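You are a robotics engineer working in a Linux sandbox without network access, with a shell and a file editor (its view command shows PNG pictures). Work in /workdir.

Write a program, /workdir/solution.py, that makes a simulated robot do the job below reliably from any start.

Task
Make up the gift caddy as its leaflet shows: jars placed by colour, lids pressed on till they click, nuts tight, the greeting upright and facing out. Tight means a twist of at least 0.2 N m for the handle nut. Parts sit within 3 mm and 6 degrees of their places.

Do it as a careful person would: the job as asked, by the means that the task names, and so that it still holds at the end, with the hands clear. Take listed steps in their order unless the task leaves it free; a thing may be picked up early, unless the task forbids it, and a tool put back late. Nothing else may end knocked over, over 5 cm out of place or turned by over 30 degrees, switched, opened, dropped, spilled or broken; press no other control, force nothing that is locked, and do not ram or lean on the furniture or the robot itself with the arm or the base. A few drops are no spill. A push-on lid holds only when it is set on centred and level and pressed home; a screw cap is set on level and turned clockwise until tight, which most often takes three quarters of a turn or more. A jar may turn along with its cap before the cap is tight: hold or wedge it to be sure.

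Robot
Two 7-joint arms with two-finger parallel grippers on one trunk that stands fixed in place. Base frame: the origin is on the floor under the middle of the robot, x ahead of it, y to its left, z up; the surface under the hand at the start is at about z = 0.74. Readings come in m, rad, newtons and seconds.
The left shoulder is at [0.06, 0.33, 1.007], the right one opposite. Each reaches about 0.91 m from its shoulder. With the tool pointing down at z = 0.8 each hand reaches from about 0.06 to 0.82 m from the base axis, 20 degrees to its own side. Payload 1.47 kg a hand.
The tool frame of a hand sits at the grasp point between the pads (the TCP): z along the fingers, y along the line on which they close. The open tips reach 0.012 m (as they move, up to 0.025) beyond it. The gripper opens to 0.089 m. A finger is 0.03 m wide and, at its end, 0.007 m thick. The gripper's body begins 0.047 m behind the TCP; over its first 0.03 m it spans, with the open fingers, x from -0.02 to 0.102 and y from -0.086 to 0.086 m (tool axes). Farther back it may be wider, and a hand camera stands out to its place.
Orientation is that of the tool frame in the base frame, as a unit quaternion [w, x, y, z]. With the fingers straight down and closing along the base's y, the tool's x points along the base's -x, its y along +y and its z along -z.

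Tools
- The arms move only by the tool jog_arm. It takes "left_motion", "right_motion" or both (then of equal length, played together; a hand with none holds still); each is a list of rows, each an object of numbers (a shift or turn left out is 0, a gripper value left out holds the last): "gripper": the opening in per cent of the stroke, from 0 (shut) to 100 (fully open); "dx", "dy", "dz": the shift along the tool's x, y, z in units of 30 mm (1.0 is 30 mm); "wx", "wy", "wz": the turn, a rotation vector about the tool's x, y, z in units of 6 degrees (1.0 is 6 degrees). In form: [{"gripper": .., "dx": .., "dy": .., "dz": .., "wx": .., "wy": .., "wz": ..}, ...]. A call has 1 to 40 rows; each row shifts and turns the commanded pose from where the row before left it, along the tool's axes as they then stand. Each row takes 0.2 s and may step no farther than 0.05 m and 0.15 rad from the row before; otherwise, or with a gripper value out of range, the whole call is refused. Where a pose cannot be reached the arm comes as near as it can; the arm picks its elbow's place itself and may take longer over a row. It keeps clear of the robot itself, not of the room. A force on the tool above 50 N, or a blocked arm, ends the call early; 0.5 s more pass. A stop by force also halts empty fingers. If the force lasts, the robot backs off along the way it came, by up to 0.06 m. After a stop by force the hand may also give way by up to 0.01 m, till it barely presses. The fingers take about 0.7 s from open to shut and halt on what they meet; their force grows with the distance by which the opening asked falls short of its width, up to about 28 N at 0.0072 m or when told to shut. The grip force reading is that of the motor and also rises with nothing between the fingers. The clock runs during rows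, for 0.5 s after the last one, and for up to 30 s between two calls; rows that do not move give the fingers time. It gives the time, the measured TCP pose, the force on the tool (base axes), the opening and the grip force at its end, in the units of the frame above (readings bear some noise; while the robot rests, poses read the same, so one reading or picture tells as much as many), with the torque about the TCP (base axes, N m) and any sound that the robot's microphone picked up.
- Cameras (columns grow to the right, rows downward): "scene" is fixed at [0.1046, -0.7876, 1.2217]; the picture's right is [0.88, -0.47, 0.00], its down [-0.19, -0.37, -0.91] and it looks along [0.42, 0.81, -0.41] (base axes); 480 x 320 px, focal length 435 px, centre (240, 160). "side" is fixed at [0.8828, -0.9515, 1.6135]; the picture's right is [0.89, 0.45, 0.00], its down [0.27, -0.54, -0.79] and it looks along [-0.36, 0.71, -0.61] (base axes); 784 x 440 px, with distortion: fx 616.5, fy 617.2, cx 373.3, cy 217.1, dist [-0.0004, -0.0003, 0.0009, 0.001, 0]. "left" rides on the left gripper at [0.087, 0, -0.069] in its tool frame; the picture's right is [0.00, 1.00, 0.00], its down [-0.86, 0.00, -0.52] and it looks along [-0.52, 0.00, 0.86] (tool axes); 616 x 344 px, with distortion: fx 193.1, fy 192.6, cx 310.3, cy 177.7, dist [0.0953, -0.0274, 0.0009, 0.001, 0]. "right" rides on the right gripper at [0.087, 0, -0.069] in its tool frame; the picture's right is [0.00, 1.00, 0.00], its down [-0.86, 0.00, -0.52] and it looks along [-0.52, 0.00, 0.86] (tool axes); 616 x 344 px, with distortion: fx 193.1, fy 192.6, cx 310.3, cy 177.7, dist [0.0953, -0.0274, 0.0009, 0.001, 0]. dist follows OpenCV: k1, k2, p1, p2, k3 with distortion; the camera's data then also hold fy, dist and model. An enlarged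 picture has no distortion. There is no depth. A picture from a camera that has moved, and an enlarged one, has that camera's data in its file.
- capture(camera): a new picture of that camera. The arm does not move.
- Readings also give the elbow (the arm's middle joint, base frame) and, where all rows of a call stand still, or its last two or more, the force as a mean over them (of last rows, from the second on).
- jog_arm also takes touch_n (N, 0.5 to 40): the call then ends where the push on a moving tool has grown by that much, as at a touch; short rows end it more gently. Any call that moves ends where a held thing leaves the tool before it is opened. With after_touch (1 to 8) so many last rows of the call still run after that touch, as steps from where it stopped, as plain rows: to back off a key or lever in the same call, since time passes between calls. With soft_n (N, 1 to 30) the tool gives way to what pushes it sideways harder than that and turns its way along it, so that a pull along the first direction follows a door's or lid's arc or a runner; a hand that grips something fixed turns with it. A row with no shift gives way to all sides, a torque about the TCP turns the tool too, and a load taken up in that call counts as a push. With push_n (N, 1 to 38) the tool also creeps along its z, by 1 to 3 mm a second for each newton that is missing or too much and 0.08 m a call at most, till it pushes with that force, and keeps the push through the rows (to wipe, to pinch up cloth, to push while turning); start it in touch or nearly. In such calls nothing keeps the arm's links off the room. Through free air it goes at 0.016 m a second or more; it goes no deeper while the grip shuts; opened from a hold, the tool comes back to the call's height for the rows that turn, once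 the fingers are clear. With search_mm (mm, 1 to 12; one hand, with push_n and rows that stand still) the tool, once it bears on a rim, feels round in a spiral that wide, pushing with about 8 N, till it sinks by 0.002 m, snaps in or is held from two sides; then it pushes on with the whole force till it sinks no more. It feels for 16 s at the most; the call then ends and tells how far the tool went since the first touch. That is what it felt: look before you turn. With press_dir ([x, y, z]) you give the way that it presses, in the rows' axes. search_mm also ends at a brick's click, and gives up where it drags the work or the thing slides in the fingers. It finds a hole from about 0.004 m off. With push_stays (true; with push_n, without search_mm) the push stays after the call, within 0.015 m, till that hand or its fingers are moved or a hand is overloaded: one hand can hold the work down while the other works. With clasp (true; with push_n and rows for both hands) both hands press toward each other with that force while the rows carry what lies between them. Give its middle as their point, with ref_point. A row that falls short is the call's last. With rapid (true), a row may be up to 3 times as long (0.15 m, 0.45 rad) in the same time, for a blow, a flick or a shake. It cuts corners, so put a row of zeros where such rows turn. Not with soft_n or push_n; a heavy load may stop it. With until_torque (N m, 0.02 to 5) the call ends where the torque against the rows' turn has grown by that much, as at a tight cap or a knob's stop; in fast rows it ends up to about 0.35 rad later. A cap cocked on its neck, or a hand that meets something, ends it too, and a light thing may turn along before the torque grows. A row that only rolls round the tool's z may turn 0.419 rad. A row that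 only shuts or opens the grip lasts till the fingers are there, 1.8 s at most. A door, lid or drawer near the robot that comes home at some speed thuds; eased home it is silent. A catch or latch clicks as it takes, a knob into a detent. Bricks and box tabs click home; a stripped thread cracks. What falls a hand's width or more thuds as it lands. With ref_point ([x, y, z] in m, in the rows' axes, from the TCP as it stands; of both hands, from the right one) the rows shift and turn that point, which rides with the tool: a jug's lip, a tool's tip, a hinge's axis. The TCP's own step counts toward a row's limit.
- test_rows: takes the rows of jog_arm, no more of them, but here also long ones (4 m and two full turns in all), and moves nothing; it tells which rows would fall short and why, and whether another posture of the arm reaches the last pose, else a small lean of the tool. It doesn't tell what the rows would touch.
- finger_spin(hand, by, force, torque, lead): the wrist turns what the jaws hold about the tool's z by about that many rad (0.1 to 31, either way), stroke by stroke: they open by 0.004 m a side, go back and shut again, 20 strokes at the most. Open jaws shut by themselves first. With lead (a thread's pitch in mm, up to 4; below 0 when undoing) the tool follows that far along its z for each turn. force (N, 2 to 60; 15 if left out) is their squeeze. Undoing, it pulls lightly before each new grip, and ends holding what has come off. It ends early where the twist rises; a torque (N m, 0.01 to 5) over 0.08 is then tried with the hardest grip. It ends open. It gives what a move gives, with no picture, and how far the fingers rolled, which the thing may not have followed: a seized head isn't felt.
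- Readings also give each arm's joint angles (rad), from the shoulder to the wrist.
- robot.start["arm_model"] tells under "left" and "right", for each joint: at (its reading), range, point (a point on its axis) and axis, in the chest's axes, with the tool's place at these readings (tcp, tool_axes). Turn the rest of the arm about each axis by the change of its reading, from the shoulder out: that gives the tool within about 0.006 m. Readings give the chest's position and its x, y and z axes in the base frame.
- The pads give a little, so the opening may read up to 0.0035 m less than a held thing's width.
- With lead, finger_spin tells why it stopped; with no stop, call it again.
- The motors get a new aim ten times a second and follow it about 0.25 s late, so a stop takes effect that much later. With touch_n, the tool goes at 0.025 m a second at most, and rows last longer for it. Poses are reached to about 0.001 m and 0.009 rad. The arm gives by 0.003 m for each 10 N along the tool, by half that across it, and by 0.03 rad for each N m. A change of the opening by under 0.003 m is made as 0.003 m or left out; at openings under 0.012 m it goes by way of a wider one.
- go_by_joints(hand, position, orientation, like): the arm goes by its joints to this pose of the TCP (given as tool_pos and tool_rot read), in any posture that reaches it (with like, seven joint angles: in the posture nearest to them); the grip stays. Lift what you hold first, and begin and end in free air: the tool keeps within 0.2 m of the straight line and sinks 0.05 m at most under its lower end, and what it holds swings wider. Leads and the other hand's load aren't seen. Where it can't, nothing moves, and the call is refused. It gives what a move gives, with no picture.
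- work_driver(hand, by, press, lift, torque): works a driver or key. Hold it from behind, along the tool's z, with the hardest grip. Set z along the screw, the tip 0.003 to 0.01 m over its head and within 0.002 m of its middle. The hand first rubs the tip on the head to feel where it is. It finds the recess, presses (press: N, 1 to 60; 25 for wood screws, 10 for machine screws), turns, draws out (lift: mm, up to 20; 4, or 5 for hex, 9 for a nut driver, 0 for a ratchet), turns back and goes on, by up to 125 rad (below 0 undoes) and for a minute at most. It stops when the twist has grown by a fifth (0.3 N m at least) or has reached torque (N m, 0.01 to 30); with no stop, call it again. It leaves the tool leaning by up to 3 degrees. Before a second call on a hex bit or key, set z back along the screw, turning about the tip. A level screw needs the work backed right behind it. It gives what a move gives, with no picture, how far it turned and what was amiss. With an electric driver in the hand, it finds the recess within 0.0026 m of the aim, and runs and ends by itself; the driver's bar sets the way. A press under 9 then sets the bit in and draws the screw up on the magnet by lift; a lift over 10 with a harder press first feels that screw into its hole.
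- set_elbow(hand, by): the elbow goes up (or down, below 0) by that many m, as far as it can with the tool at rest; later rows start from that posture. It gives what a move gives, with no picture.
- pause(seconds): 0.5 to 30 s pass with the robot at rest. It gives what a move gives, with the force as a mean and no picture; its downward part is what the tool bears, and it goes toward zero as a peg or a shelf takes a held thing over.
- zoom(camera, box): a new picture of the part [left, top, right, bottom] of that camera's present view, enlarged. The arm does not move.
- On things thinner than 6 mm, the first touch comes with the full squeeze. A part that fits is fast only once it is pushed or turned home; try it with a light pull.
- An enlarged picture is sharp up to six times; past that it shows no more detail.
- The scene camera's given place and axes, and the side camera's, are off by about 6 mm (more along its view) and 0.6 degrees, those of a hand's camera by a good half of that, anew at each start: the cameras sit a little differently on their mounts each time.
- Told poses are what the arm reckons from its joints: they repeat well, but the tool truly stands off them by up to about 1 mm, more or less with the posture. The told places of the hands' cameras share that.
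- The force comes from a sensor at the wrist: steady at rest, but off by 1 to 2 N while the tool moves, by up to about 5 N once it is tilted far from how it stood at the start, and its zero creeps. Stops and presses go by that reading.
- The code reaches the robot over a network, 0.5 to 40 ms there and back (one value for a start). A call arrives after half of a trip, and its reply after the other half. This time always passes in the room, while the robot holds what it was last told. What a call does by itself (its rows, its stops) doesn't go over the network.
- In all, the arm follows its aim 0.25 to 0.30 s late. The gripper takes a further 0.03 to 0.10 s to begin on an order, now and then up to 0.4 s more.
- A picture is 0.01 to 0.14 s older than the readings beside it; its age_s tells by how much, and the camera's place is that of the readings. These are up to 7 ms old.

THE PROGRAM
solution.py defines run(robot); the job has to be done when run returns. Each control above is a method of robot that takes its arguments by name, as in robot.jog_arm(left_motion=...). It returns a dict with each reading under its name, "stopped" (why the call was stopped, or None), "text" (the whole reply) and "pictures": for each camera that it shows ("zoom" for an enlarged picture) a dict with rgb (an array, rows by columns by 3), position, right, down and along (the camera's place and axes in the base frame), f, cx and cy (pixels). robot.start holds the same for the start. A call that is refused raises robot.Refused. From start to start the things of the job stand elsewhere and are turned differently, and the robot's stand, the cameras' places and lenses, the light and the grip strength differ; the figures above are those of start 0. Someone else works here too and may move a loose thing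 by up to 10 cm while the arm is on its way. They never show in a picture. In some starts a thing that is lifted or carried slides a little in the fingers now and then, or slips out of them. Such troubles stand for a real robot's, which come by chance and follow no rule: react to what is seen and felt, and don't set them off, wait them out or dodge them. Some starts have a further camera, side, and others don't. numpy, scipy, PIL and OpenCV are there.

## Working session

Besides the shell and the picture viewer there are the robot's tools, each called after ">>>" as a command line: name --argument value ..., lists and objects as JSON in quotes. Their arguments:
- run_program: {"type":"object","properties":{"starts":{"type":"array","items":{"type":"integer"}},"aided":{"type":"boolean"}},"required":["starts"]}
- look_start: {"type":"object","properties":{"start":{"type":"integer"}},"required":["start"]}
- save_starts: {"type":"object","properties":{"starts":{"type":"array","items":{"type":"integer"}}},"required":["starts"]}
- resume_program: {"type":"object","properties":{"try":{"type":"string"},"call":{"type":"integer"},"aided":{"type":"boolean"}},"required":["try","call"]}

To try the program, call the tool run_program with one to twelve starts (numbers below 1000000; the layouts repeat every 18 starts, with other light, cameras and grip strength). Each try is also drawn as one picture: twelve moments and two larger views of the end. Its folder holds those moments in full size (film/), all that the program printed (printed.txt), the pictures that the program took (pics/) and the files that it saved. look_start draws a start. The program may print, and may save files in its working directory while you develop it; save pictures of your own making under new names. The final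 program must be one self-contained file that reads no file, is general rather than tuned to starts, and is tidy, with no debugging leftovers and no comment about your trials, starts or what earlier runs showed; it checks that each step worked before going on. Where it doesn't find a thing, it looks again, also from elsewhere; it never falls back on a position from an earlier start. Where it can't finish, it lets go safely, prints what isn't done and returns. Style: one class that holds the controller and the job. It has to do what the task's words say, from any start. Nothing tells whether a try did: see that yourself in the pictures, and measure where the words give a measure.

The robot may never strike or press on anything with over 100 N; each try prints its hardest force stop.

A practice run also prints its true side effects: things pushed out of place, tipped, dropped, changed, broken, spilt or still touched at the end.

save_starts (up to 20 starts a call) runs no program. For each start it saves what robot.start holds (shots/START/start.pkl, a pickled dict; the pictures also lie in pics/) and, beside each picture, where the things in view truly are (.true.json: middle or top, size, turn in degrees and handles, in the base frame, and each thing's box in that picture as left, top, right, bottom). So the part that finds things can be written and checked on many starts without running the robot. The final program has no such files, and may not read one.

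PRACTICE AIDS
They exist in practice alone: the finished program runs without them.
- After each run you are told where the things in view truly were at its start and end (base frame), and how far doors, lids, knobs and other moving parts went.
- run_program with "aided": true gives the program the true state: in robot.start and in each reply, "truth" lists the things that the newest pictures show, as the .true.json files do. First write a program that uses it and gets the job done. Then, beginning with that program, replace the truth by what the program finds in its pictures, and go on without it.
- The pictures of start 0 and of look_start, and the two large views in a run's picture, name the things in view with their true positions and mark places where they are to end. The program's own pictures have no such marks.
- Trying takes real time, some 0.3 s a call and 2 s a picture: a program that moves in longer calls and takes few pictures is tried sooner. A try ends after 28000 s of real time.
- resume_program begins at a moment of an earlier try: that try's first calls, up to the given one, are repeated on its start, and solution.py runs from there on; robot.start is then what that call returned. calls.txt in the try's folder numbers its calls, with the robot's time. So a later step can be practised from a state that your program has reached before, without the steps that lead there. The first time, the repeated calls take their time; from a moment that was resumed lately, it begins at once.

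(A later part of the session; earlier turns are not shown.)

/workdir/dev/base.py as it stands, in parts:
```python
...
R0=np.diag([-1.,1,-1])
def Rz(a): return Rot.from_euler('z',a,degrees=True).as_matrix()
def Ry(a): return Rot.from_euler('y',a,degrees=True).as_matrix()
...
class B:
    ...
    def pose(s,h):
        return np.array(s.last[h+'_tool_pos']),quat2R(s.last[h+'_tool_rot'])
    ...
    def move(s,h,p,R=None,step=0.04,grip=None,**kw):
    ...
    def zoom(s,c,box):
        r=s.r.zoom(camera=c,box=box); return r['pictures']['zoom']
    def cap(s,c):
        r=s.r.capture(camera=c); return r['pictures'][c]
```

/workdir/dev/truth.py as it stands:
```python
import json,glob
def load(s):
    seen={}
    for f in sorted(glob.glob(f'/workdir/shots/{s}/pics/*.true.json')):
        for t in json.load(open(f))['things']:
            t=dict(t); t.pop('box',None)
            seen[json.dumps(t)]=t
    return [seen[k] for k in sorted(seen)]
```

View /workdir/runs/002_start0/film.png

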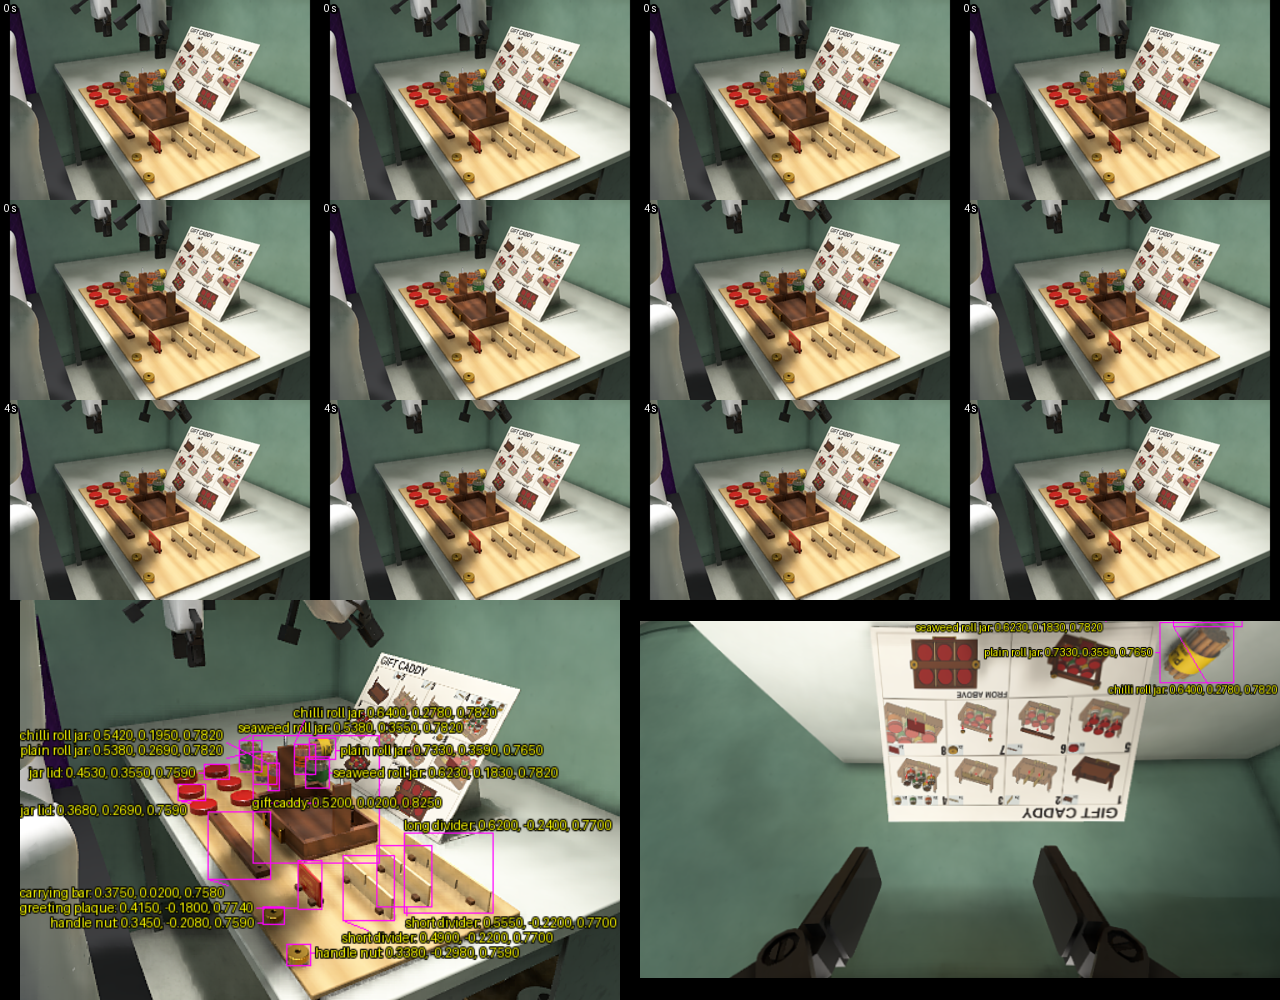

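```bash
cd /workdir; cat dev/base.py > solution.py; cat >> solution.py <<'E'
def run(robot):
    b=B(robot)
    r=b.move('right',[0.60,0.0,1.10],Ry(-40)@R0,grip=100)
    b.cap('right')
    for y in (125,70):
        for x in (405,350,295,235):
            b.zoom('right',[x,y-3,x+76,y+62])
    b.zoom('right',[360,0,490,80])
    b.zoom('right',[230,0,360,80])
E
```

```text
(no output)
```

>>> run_program --starts '[0]' --aided true

```text
start 0: the program ran to its end; ended at 3 s after 12 calls; force stops 0; side effects: none; picture: runs/003_start0/film.png
truly, at the start (base frame, m): gift caddy middle [0.52, 0.02, 0.825], turned -90.0 degrees; long divider middle [0.62, -0.24, 0.77], turned -90.0 degrees; short divider middle [0.555, -0.22, 0.77], turned -90.0 degrees; short divider middle [0.49, -0.22, 0.77], turned -90.0 degrees; plain roll jar middle [0.538, 0.269, 0.782], turned -90.0 degrees; plain roll jar middle [0.733, 0.359, 0.765], turned -95.0 degrees; seaweed roll jar middle [0.623, 0.183, 0.782], turned -90.0 degrees; seaweed roll jar middle [0.538, 0.355, 0.782], turned -90.0 degrees; chilli roll jar middle [0.542, 0.195, 0.782], turned 23.0 degrees; chilli roll jar middle [0.64, 0.278, 0.782], turned -62.0 degrees; carrying bar middle [0.375, 0.02, 0.758], turned -90.0 degrees; greeting plaque middle [0.415, -0.18, 0.774], turned -90.0 degrees; handle nut middle [0.345, -0.208, 0.759], turned 56.0 degrees; handle nut middle [0.338, -0.298, 0.759], turned -81.0 degrees; jar lid middle [0.368, 0.269, 0.759], turned -90.0 degrees; jar lid middle [0.453, 0.355, 0.759], turned -90.0 degrees
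truly, at the end (base frame, m): gift caddy middle [0.52, 0.02, 0.825], turned -90.0 degrees; long divider middle [0.62, -0.24, 0.77], turned -90.0 degrees; short divider middle [0.555, -0.22, 0.77], turned -90.0 degrees; short divider middle [0.49, -0.22, 0.77], turned -90.0 degrees; plain roll jar middle [0.538, 0.269, 0.782], turned -90.0 degrees; plain roll jar middle [0.733, 0.359, 0.765], turned -95.0 degrees; seaweed roll jar middle [0.623, 0.183, 0.782], turned -90.0 degrees; seaweed roll jar middle [0.538, 0.355, 0.782], turned -90.0 degrees; chilli roll jar middle [0.542, 0.195, 0.782], turned 23.0 degrees; chilli roll jar middle [0.64, 0.278, 0.782], turned -62.0 degrees; carrying bar middle [0.375, 0.02, 0.758], turned -90.0 degrees; greeting plaque middle [0.415, -0.18, 0.774], turned -90.0 degrees; handle nut middle [0.345, -0.208, 0.759], turned 56.0 degrees; handle nut middle [0.338, -0.298, 0.759], turned -81.0 degrees; jar lid middle [0.368, 0.269, 0.759], turned -90.0 degrees; jar lid middle [0.453, 0.355, 0.759], turned -90.0 degrees
move right [0.6 0.  1.1] err [ 0.8 -1.6 -0.1] rot [0.   0.12 0.  ] None 2.6 [-0.3, 0.2, -0.1] []
```

```bash
cd /workdir; python3 -c "
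import cv2,numpy as np,glob
fs=sorted(glob.glob('runs/003_start0/pics/*zoom.png'))
ims=[cv2.rotate(cv2.imread(f),cv2.ROTATE_180) for f in fs]
print([i.shape for i in ims])
cv2.imwrite('dev/a.png',np.vstack([np.hstack(ims[0:2]),np.hstack(ims[2:4])]))
cv2.imwrite('dev/b.png',np.vstack([np.hstack(ims[4:6]),np.hstack(ims[6:8])]))
cv2.imwrite('dev/c.png',np.hstack(ims[8:10]))
"
```

```text
[(346, 616, 3), (346, 616, 3), (346, 616, 3), (346, 616, 3), (346, 616, 3), (346, 616, 3), (346, 616, 3), (346, 616, 3), (346, 616, 3), (346, 616, 3)]
```

View /workdir/dev/a.png

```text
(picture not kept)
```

View /workdir/dev/b.png

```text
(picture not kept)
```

View /workdir/dev/c.png

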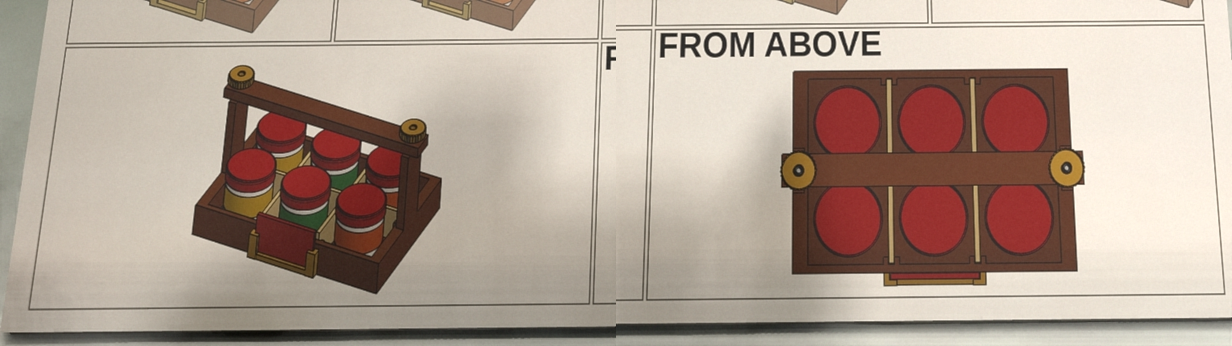

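```bash
cd /workdir; python3 -c "
import cv2,numpy as np
ims=[cv2.resize(cv2.imread(f'shots/{s}/pics/000_side.png'),None,fx=.7,fy=.7,interpolation=cv2.INTER_AREA) for s in range(18)]
cv2.imwrite('dev/m_side.png',np.vstack([np.hstack(ims[i*3:i*3+3]) for i in range(6)]))
import sys,pickle;sys.path.insert(0,'dev')
from truth import load
out=[]
for s in range(18):
    T=load(s); d=pickle.load(open(f'shots/{s}/start.pkl','rb'))
    c=np.array([t for t in T if t['name']=='long divider'][0]['centre'])+[-.1,.26,0]
    print(s,c, d['left_joint angles'],d['left_elbow'],d['right_joint angles'])
    p=d['pictures']['scene']; X=np.array([c[0]+.3,c[1]-0.1,.89])-p['position']
    u=p['cx']+p['f']*(X@p['right'])/(X@p['along']); v=p['cy']+p['f']*(X@p['down'])/(X@p['along'])
    im=cv2.getRectSubPix(p['rgb'][:,:,::-1].copy(),(100,100),(u,v))
    out.append(cv2.resize(im,None,fx=3,fy=3,interpolation=cv2.INTER_CUBIC))
cv2.imwrite('dev/a.png',np.vstack([np.hstack(out[i*6:i*6+6]) for i in range(3)]))
"
```

```text
0 [0.52 0.02 0.77] [1.44, -0.66, -0.859, 2.197, -0.487, 1.431, -2.37] [0.0789, 0.4859, 1.2601] [0.457, -0.08, 0.073, 1.96, 0.005, 1.26, -2.616]
1 [0.67 0.17 0.77] [-0.621, -0.428, 0.473, 2.264, 0.199, 1.269, 2.896] [0.0099, 0.2649, 1.293] [0.513, 0.091, 0.145, 1.759, -0.014, 1.293, -2.482]
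2 [0.52 0.12 0.77] [0.646, -0.628, -0.351, 2.234, -0.204, 1.51, -2.77] [-0.0349, 0.4238, 1.2728] [0.323, 0.243, 0.349, 1.464, -0.086, 1.447, -2.466]
3 [0.57 0.12 0.77] [0.784, -0.667, -0.513, 2.227, -0.309, 1.518, -2.758] [-0.025, 0.4509, 1.2659] [0.668, -0.101, 0.07, 1.792, 0.005, 1.45, -2.407]
4 [0.52 0.02 0.77] [0.614, -0.483, -0.279, 2.159, -0.129, 1.449, -2.761] [-0.007, 0.394, 1.2899] [1.496, -0.414, -0.897, 2.053, -0.328, 1.367, -2.429]
5 [0.47 0.02 0.77] [1.201, -0.609, -0.654, 2.03, -0.347, 1.614, -2.519] [0.0409, 0.4661, 1.2712] [0.127, 0.087, 0.405, 1.651, -0.035, 1.412, -2.606]
6 [0.57 0.07 0.77] [1.347, -0.674, -0.749, 2.096, -0.44, 1.574, -2.423] [0.061, 0.487, 1.2599] [0.173, 0.145, 0.41, 1.674, -0.059, 1.335, -2.55]
7 [0.57 0.02 0.77] [0.782, -0.525, -0.396, 2.068, -0.194, 1.564, -2.707] [0.0001, 0.4181, 1.285] [0.62, -0.11, -0.103, 1.993, -0.012, 1.258, -2.621]
8 [0.57 0.02 0.77] [0.934, -0.48, -0.737, 2.229, -0.328, 1.295, -2.791] [0.0289, 0.4318, 1.2851] [0.791, -0.143, -0.274, 1.979, -0.047, 1.299, -2.615]
9 [0.52 0.07 0.77] [-0.916, -0.264, 0.73, 1.967, 0.182, 1.379, 2.904] [0.064, 0.278, 1.3] [0.764, -0.229, -0.089, 2.032, -0.021, 1.337, -2.457]
10 [0.57 0.02 0.77] [1.356, -0.654, -0.731, 2.021, -0.421, 1.634, -2.433] [0.0631, 0.482, 1.2631] [0.25, 0.054, 0.262, 1.873, -0.016, 1.215, -2.625]
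11 [0.57 0.02 0.77] [0.609, -0.487, -0.276, 2.14, -0.129, 1.473, -2.765] [-0.0082, 0.3947, 1.29] [1.075, -0.377, -0.393, 2.072, -0.143, 1.422, -2.414]
12 [0.57 0.02 0.77] [0.668, -0.311, -0.248, 2.005, -0.075, 1.438, -2.697] [0.036, 0.3659, 1.302] [1.091, -0.379, -0.407, 2.091, -0.148, 1.401, -2.407]
13 [0.62 0.02 0.77] [0.616, -0.475, -0.278, 2.154, -0.126, 1.449, -2.758] [-0.0041, 0.393, 1.291] [1.45, -0.354, -0.888, 2.105, -0.281, 1.278, -2.463]
14 [0.51  0.115 0.77 ] [0.773, -0.456, -0.628, 2.281, -0.276, 1.25, -2.857] [0.017, 0.4151, 1.2889] [0.513, 0.016, 0.087, 1.826, -0.003, 1.302, -2.541]
15 [0.47 0.02 0.77] [1.023, -0.571, -0.38, 2.101, -0.202, 1.578, -2.443] [0.015, 0.44, 1.2799] [0.822, -0.314, -0.175, 2.044, -0.056, 1.407, -2.475]
16 [0.512 0.023 0.77 ] [1.244, -0.52, -0.738, 2.197, -0.351, 1.36, -2.487] [0.057, 0.4471, 1.2809] [1.051, -0.414, -0.38, 2.077, -0.152, 1.452, -2.424]
17 [0.67 0.12 0.77] [-0.578, -0.272, 0.421, 2.066, 0.113, 1.326, 2.943] [0.044, 0.294, 1.3019] [0.634, -0.164, 0.066, 1.977, 0.009, 1.328, -2.447]
```

View /workdir/dev/m_side.png

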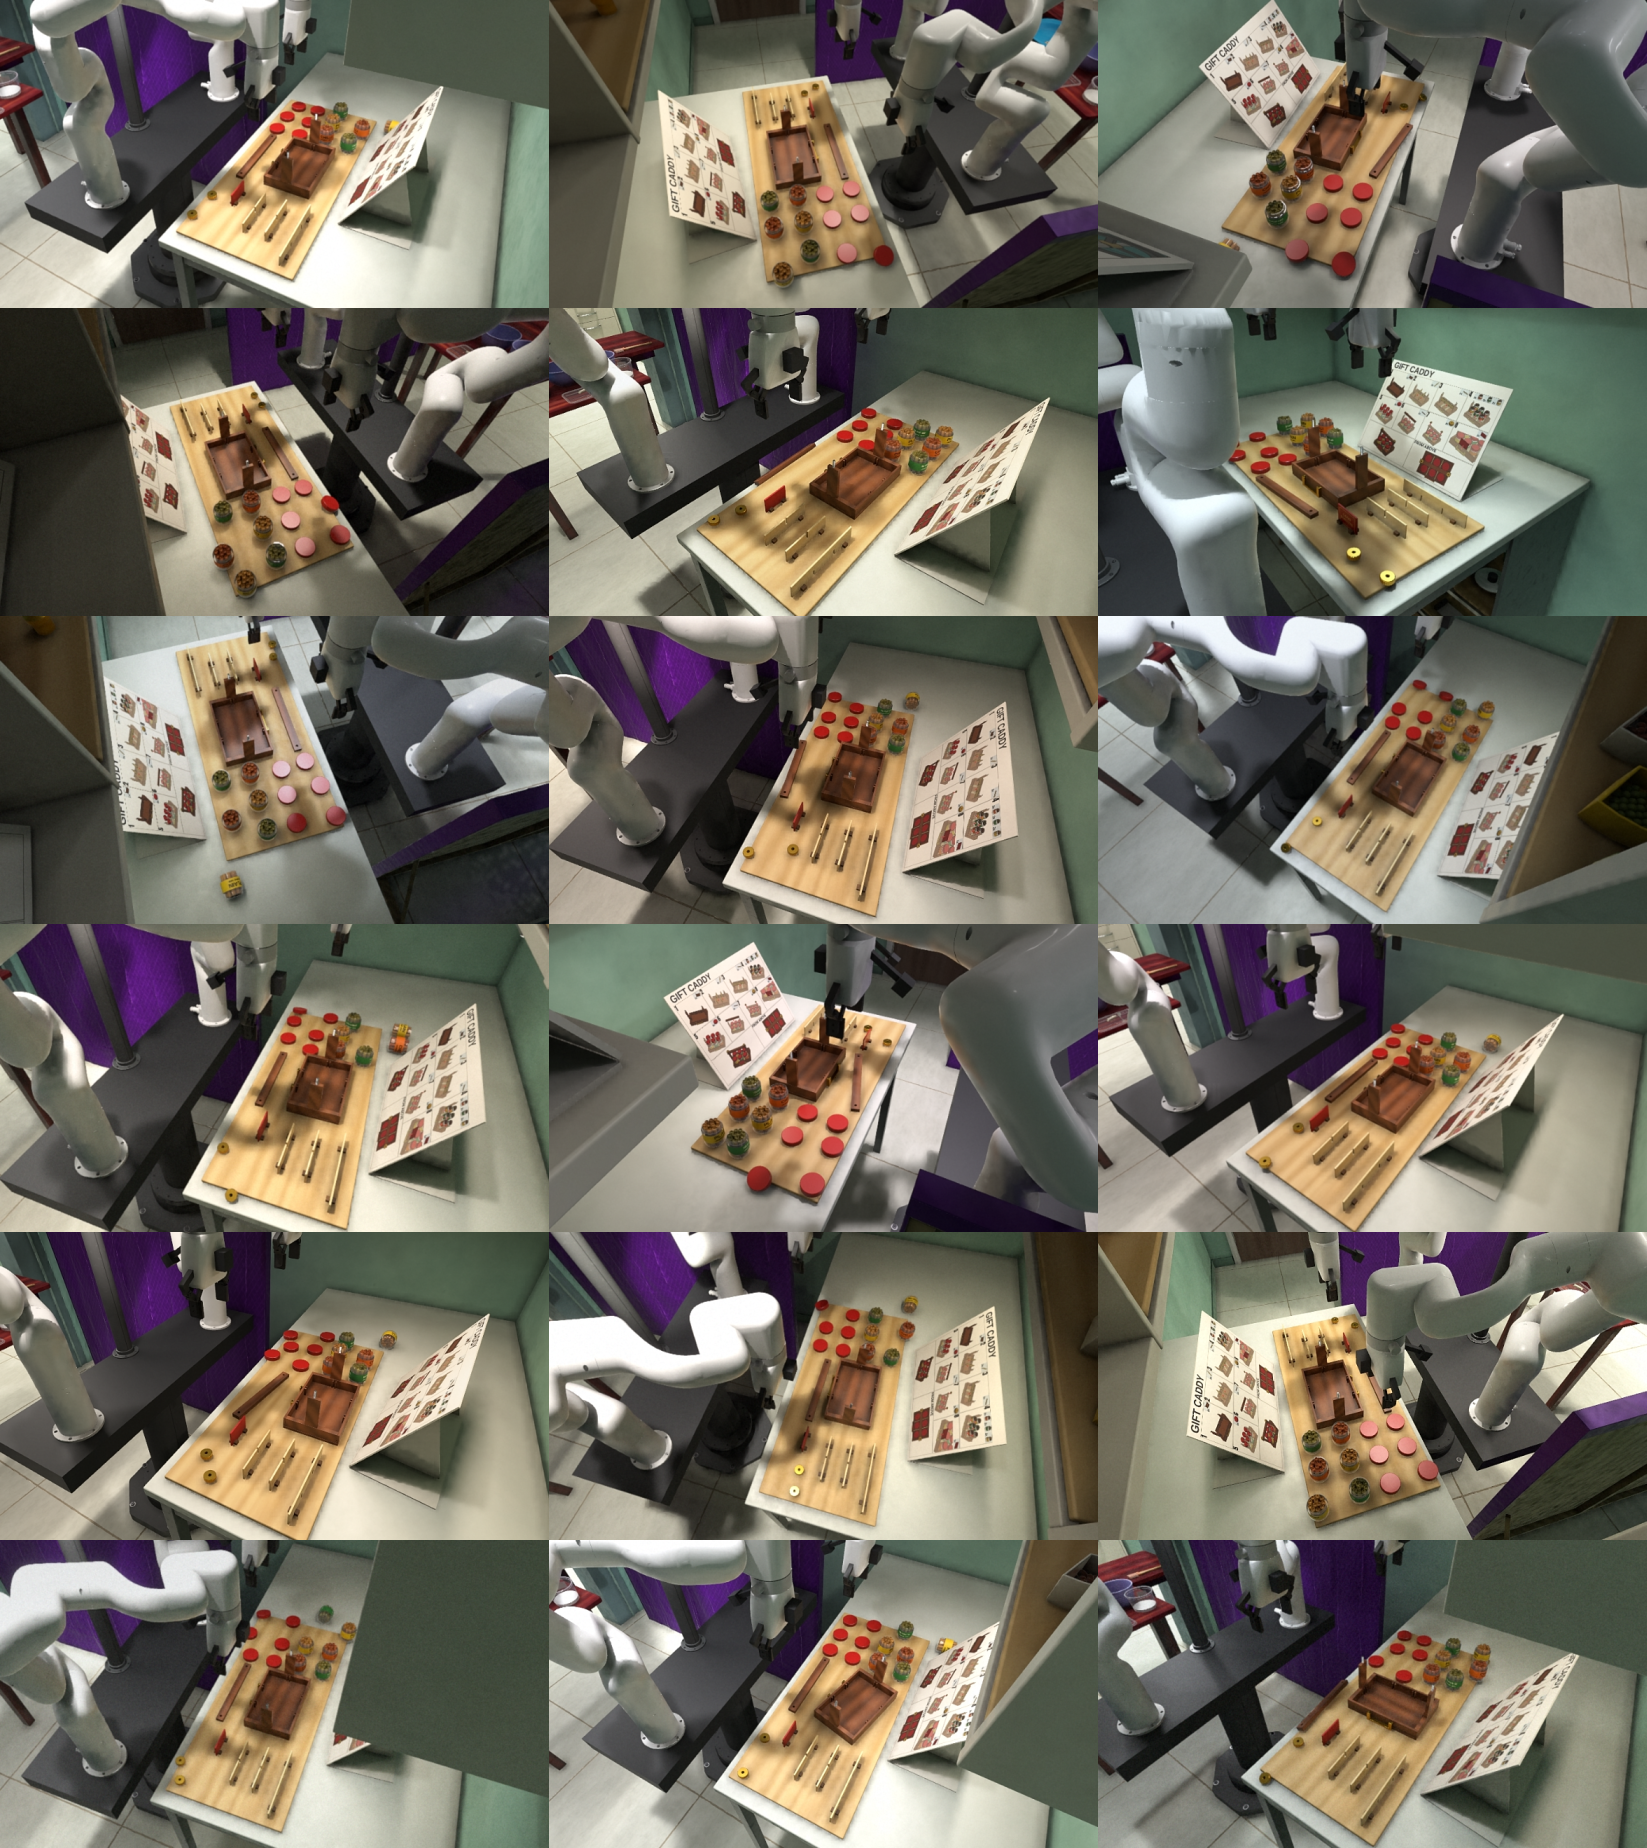

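View /workdir/dev/a.png

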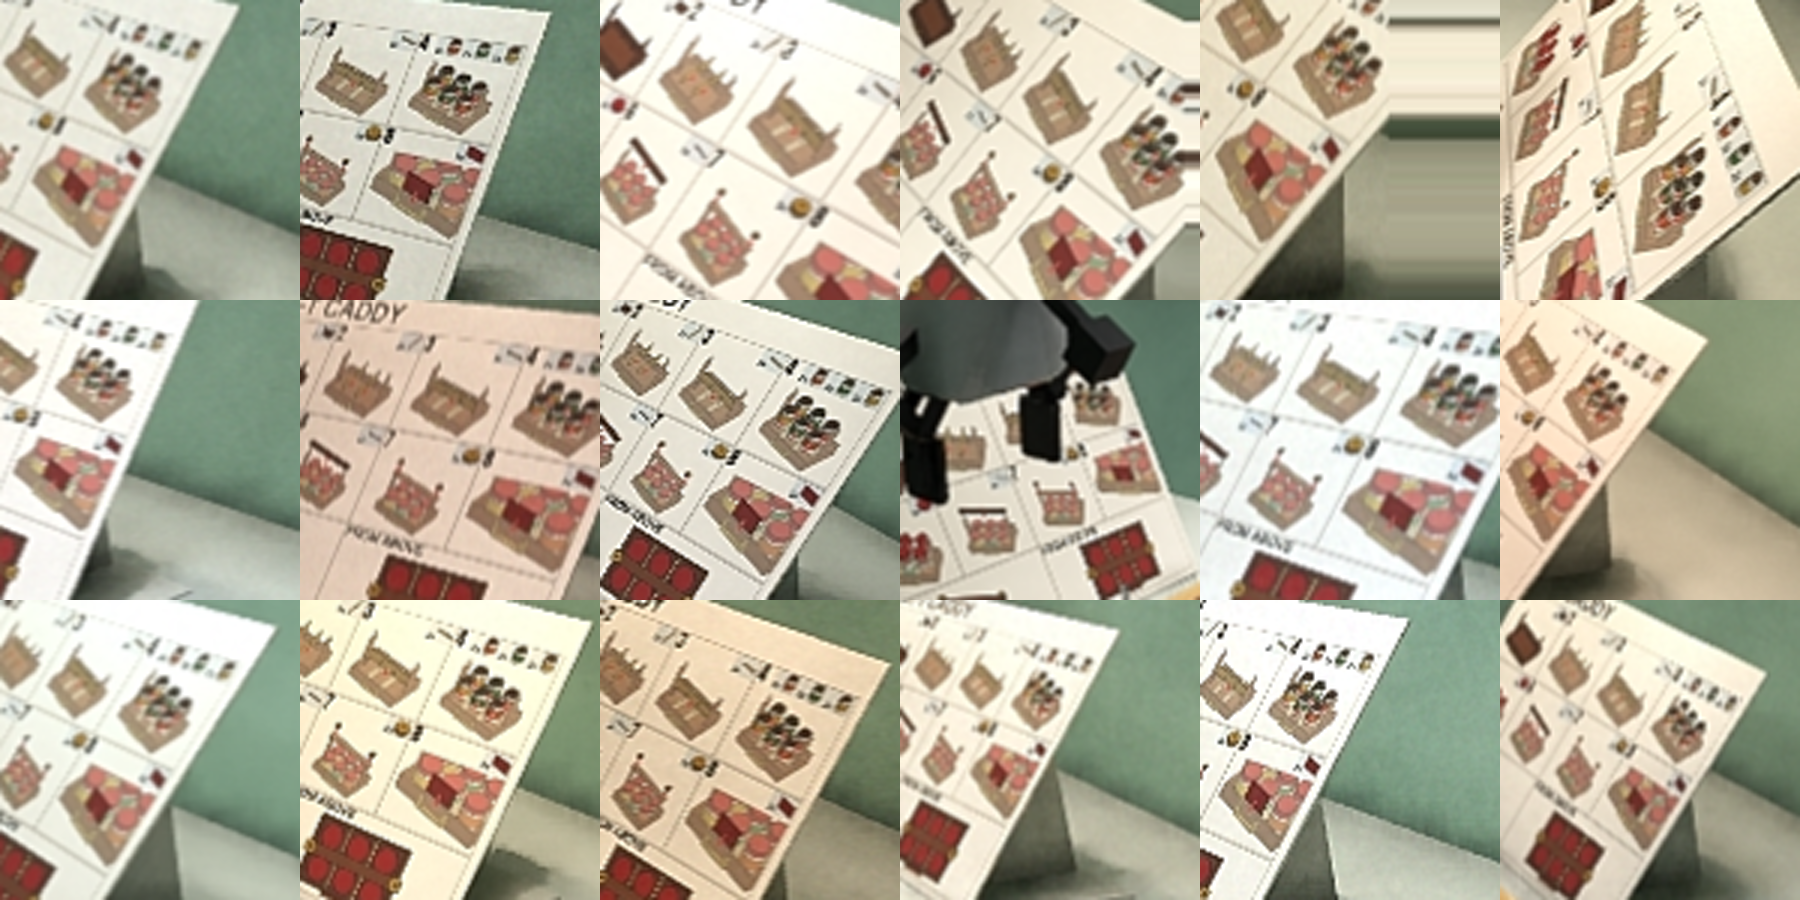

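```bash
cd /workdir
cat >> dev/base.py <<'E'
    def look(s,h,X,mag):
        p,R=s.pose(h); c=p+R@[.087,0,-.069]
        ax=R@np.array([[0,1,0],[-.8554,0,-.5179],[-.5179,0,.8554]]).T
        v=ax.T@(np.array(X)-c); x,y=v[0]/v[2],v[1]/v[2]; r2=x*x+y*y; k=1+.0953*r2-.0274*r2*r2
        u,w=310.3+193.1*x*k,177.7+192.6*y*k
        a,b=308/mag,172/mag
        u=np.clip(u,a,616-a); w=np.clip(w,b,344-b)
        return s.zoom(h,[int(u-a),int(w-b),int(u+a),int(w+b)])
    def view(s,h,X,d,yaw=0,pitch=0,mag=2):
        # camera at distance d from X, its axis through X
        R=Rz(yaw)@Ry(pitch)@R0
        c=np.array(X)-d*(R@[-.5179,0,.8554])
        s.move(h,c-R@[.087,0,-.069],R)
        return s.look(h,X,mag)
E
cat dev/base.py > solution.py; cat >> solution.py <<'E'
def run(robot):
    b=B(robot)
    r=robot.set_elbow(hand='left',by=0.1); b.last=r; print(r['left_joint angles'],r['left_elbow'])
    b.move('left',[0.4,0.33,1.05],R0); print(b.last['left_joint angles'],b.last['left_elbow'])
    C=[.52,.02,.78]
    b.view('right',C,.30,0,31,2)
    b.view('right',C,.30,0,0,2)
    for X in ([.585,.055,.78],[.52,.12,.78],[.52,.127,.88],[.445,.02,.78]): b.look('right',X,6)
    b.view('right',[.445,.02,.77],.2,0,-15,3)
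    b.view('right',[.55,-.22,.77],.26,0,-10,2)
    for X in ([.49,-.22,.77],[.62,-.24,.77],[.415,-.18,.774]): b.look('right',X,4)
    b.view('right',[.345,-.208,.76],.2,0,10,6)
    b.view('left',[.54,.27,.79],.22,0,0,2)
    b.look('left',[.538,.269,.79],6)
    b.look('left',[.733,.359,.765],6)
    b.look('left',[.453,.269,.76],4)
    b.cap('left')
    b.zoom('scene',[110,90,230,170]);b.zoom('scene',[150,110,300,210]);b.zoom('scene',[200,170,380,290])
E
```

```text
(no output)
```

>>> run_program --starts '[0]'

```text
start 0: the program ran to its end; ended at 13 s after 28 calls; force stops 0; side effects: none; picture: runs/004_start0/film.png
truly, at the start (base frame, m): gift caddy middle [0.52, 0.02, 0.825], turned -90.0 degrees; long divider middle [0.62, -0.24, 0.77], turned -90.0 degrees; short divider middle [0.555, -0.22, 0.77], turned -90.0 degrees; short divider middle [0.49, -0.22, 0.77], turned -90.0 degrees; plain roll jar middle [0.538, 0.269, 0.782], turned -90.0 degrees; plain roll jar middle [0.733, 0.359, 0.765], turned -95.0 degrees; seaweed roll jar middle [0.623, 0.183, 0.782], turned -90.0 degrees; seaweed roll jar middle [0.538, 0.355, 0.782], turned -90.0 degrees; chilli roll jar middle [0.542, 0.195, 0.782], turned 23.0 degrees; chilli roll jar middle [0.64, 0.278, 0.782], turned -62.0 degrees; carrying bar middle [0.375, 0.02, 0.758], turned -90.0 degrees; greeting plaque middle [0.415, -0.18, 0.774], turned -90.0 degrees; handle nut middle [0.345, -0.208, 0.759], turned 56.0 degrees; handle nut middle [0.338, -0.298, 0.759], turned -81.0 degrees; jar lid middle [0.368, 0.269, 0.759], turned -90.0 degrees; jar lid middle [0.453, 0.355, 0.759], turned -90.0 degrees
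truly, at the end (base frame, m): gift caddy middle [0.52, 0.02, 0.825], turned -90.0 degrees; long divider middle [0.62, -0.24, 0.77], turned -90.0 degrees; short divider middle [0.555, -0.22, 0.77], turned -90.0 degrees; short divider middle [0.49, -0.22, 0.77], turned -90.0 degrees; plain roll jar middle [0.538, 0.269, 0.782], turned -90.0 degrees; plain roll jar middle [0.733, 0.359, 0.765], turned -95.0 degrees; seaweed roll jar middle [0.623, 0.183, 0.782], turned -90.0 degrees; seaweed roll jar middle [0.538, 0.355, 0.782], turned -90.0 degrees; chilli roll jar middle [0.542, 0.195, 0.782], turned 23.0 degrees; chilli roll jar middle [0.64, 0.278, 0.782], turned -62.0 degrees; carrying bar middle [0.375, 0.02, 0.758], turned -90.0 degrees; greeting plaque middle [0.415, -0.18, 0.774], turned -90.0 degrees; handle nut middle [0.345, -0.208, 0.759], turned 56.0 degrees; handle nut middle [0.338, -0.298, 0.759], turned -81.0 degrees; jar lid middle [0.368, 0.269, 0.759], turned -90.0 degrees; jar lid middle [0.453, 0.355, 0.759], turned -90.0 degrees
[0.777, -0.414, -0.386, 2.222, -0.157, 1.309, -2.679] [0.022, 0.395, 1.2951]
move left [0.4  0.33 1.05] err [ 0.9 -0.5 -0.2] rot [0. 0. 0.] None 3.4 [0.0, -0.1, -0.1] []
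[0.668, -0.559, -0.513, 2.243, -0.269, 1.405, -2.875] [-0.0161, 0.4231, 1.2799]
move right [0.558 0.02  0.976] err [-17.1 -18.7   7.9] rot [-0.13 -5.12 -0.39] None 5.2 [0.1, 0.1, -0.5] []
move right [0.4516 0.02   0.9676] err [-0.   0.2  0.7] rot [0.34 0.23 0.46] None 6.8 [0.1, 0.2, 0.0] []
move right [0.4026 0.02   0.8643] err [ 0.3 -0.8 -0.1] rot [-0.14 -0.06 -0.21] None 8.2 [-0.2, 0.2, 0.1] []
move right [ 0.4764 -0.22    0.9128] err [-0.6  0.2  0.1] rot [-0.12  0.13 -0.1 ] None 10.3 [0.1, 0.0, -0.1] []
move right [ 0.3464 -0.208   0.8634] err [ 0.3  0.3 -0.4] rot [ 0.21 -0.36  0.25] None 11.7 [0.5, 0.1, -0.2] []
move left [0.5131 0.27   0.9092] err [-0.7  0.9  0.1] rot [-0.11  0.23  0.  ] None 13.3 [-0.1, 0.1, 0.0] []
```

```bash
cd /workdir; cat > dev/mont.py <<'E'
import sys,cv2,numpy as np,glob
# mont.py run cols i j k ...  -> dev/a.png
run=glob.glob(f'/workdir/runs/{sys.argv[1]}*')[0]; cols=int(sys.argv[2])
fs=sorted(f for f in glob.glob(run+'/pics/*.png') if not f.split('/')[-1].startswith('000'))
sel=sys.argv[3:]; out='a'
if sel and sel[-1].isalpha(): out=sel.pop()
if sel: fs=[f for n in sel for f in fs if int(f.split('/')[-1].split('_')[0])==int(n)]
ims=[]
for f in fs:
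    im=cv2.imread(f); c=np.zeros((346,616,3),np.uint8); s=min(616/im.shape[1],346/im.shape[0])
    if s<1: im=cv2.resize(im,None,fx=s,fy=s,interpolation=cv2.INTER_AREA)
    c[:im.shape[0],:im.shape[1]]=im[:346,:616]; cv2.putText(c,f.split('/')[-1][:-4],(4,14),0,.5,(255,255,0),1); ims.append(c)
while len(ims)%cols: ims.append(ims[0]*0)
cv2.imwrite(f'/workdir/dev/{out}.png',np.vstack([np.hstack(ims[i:i+cols]) for i in range(0,len(ims),cols)]))
E
ls runs/004_start0/pics/*.png | xargs -n1 basename | tr '\n' ' '; python3 dev/mont.py 004 3
```

```text
000_left.png 000_right.png 000_scene.png 000_side.png 005_zoom.png 007_zoom.png 008_zoom.png 009_zoom.png 010_zoom.png 011_zoom.png 013_zoom.png 016_zoom.png 017_zoom.png 018_zoom.png 019_zoom.png 021_zoom.png 023_zoom.png 024_zoom.png 025_zoom.png 026_zoom.png 027_left.png 028_zoom.png 029_zoom.png 030_zoom.png 
```

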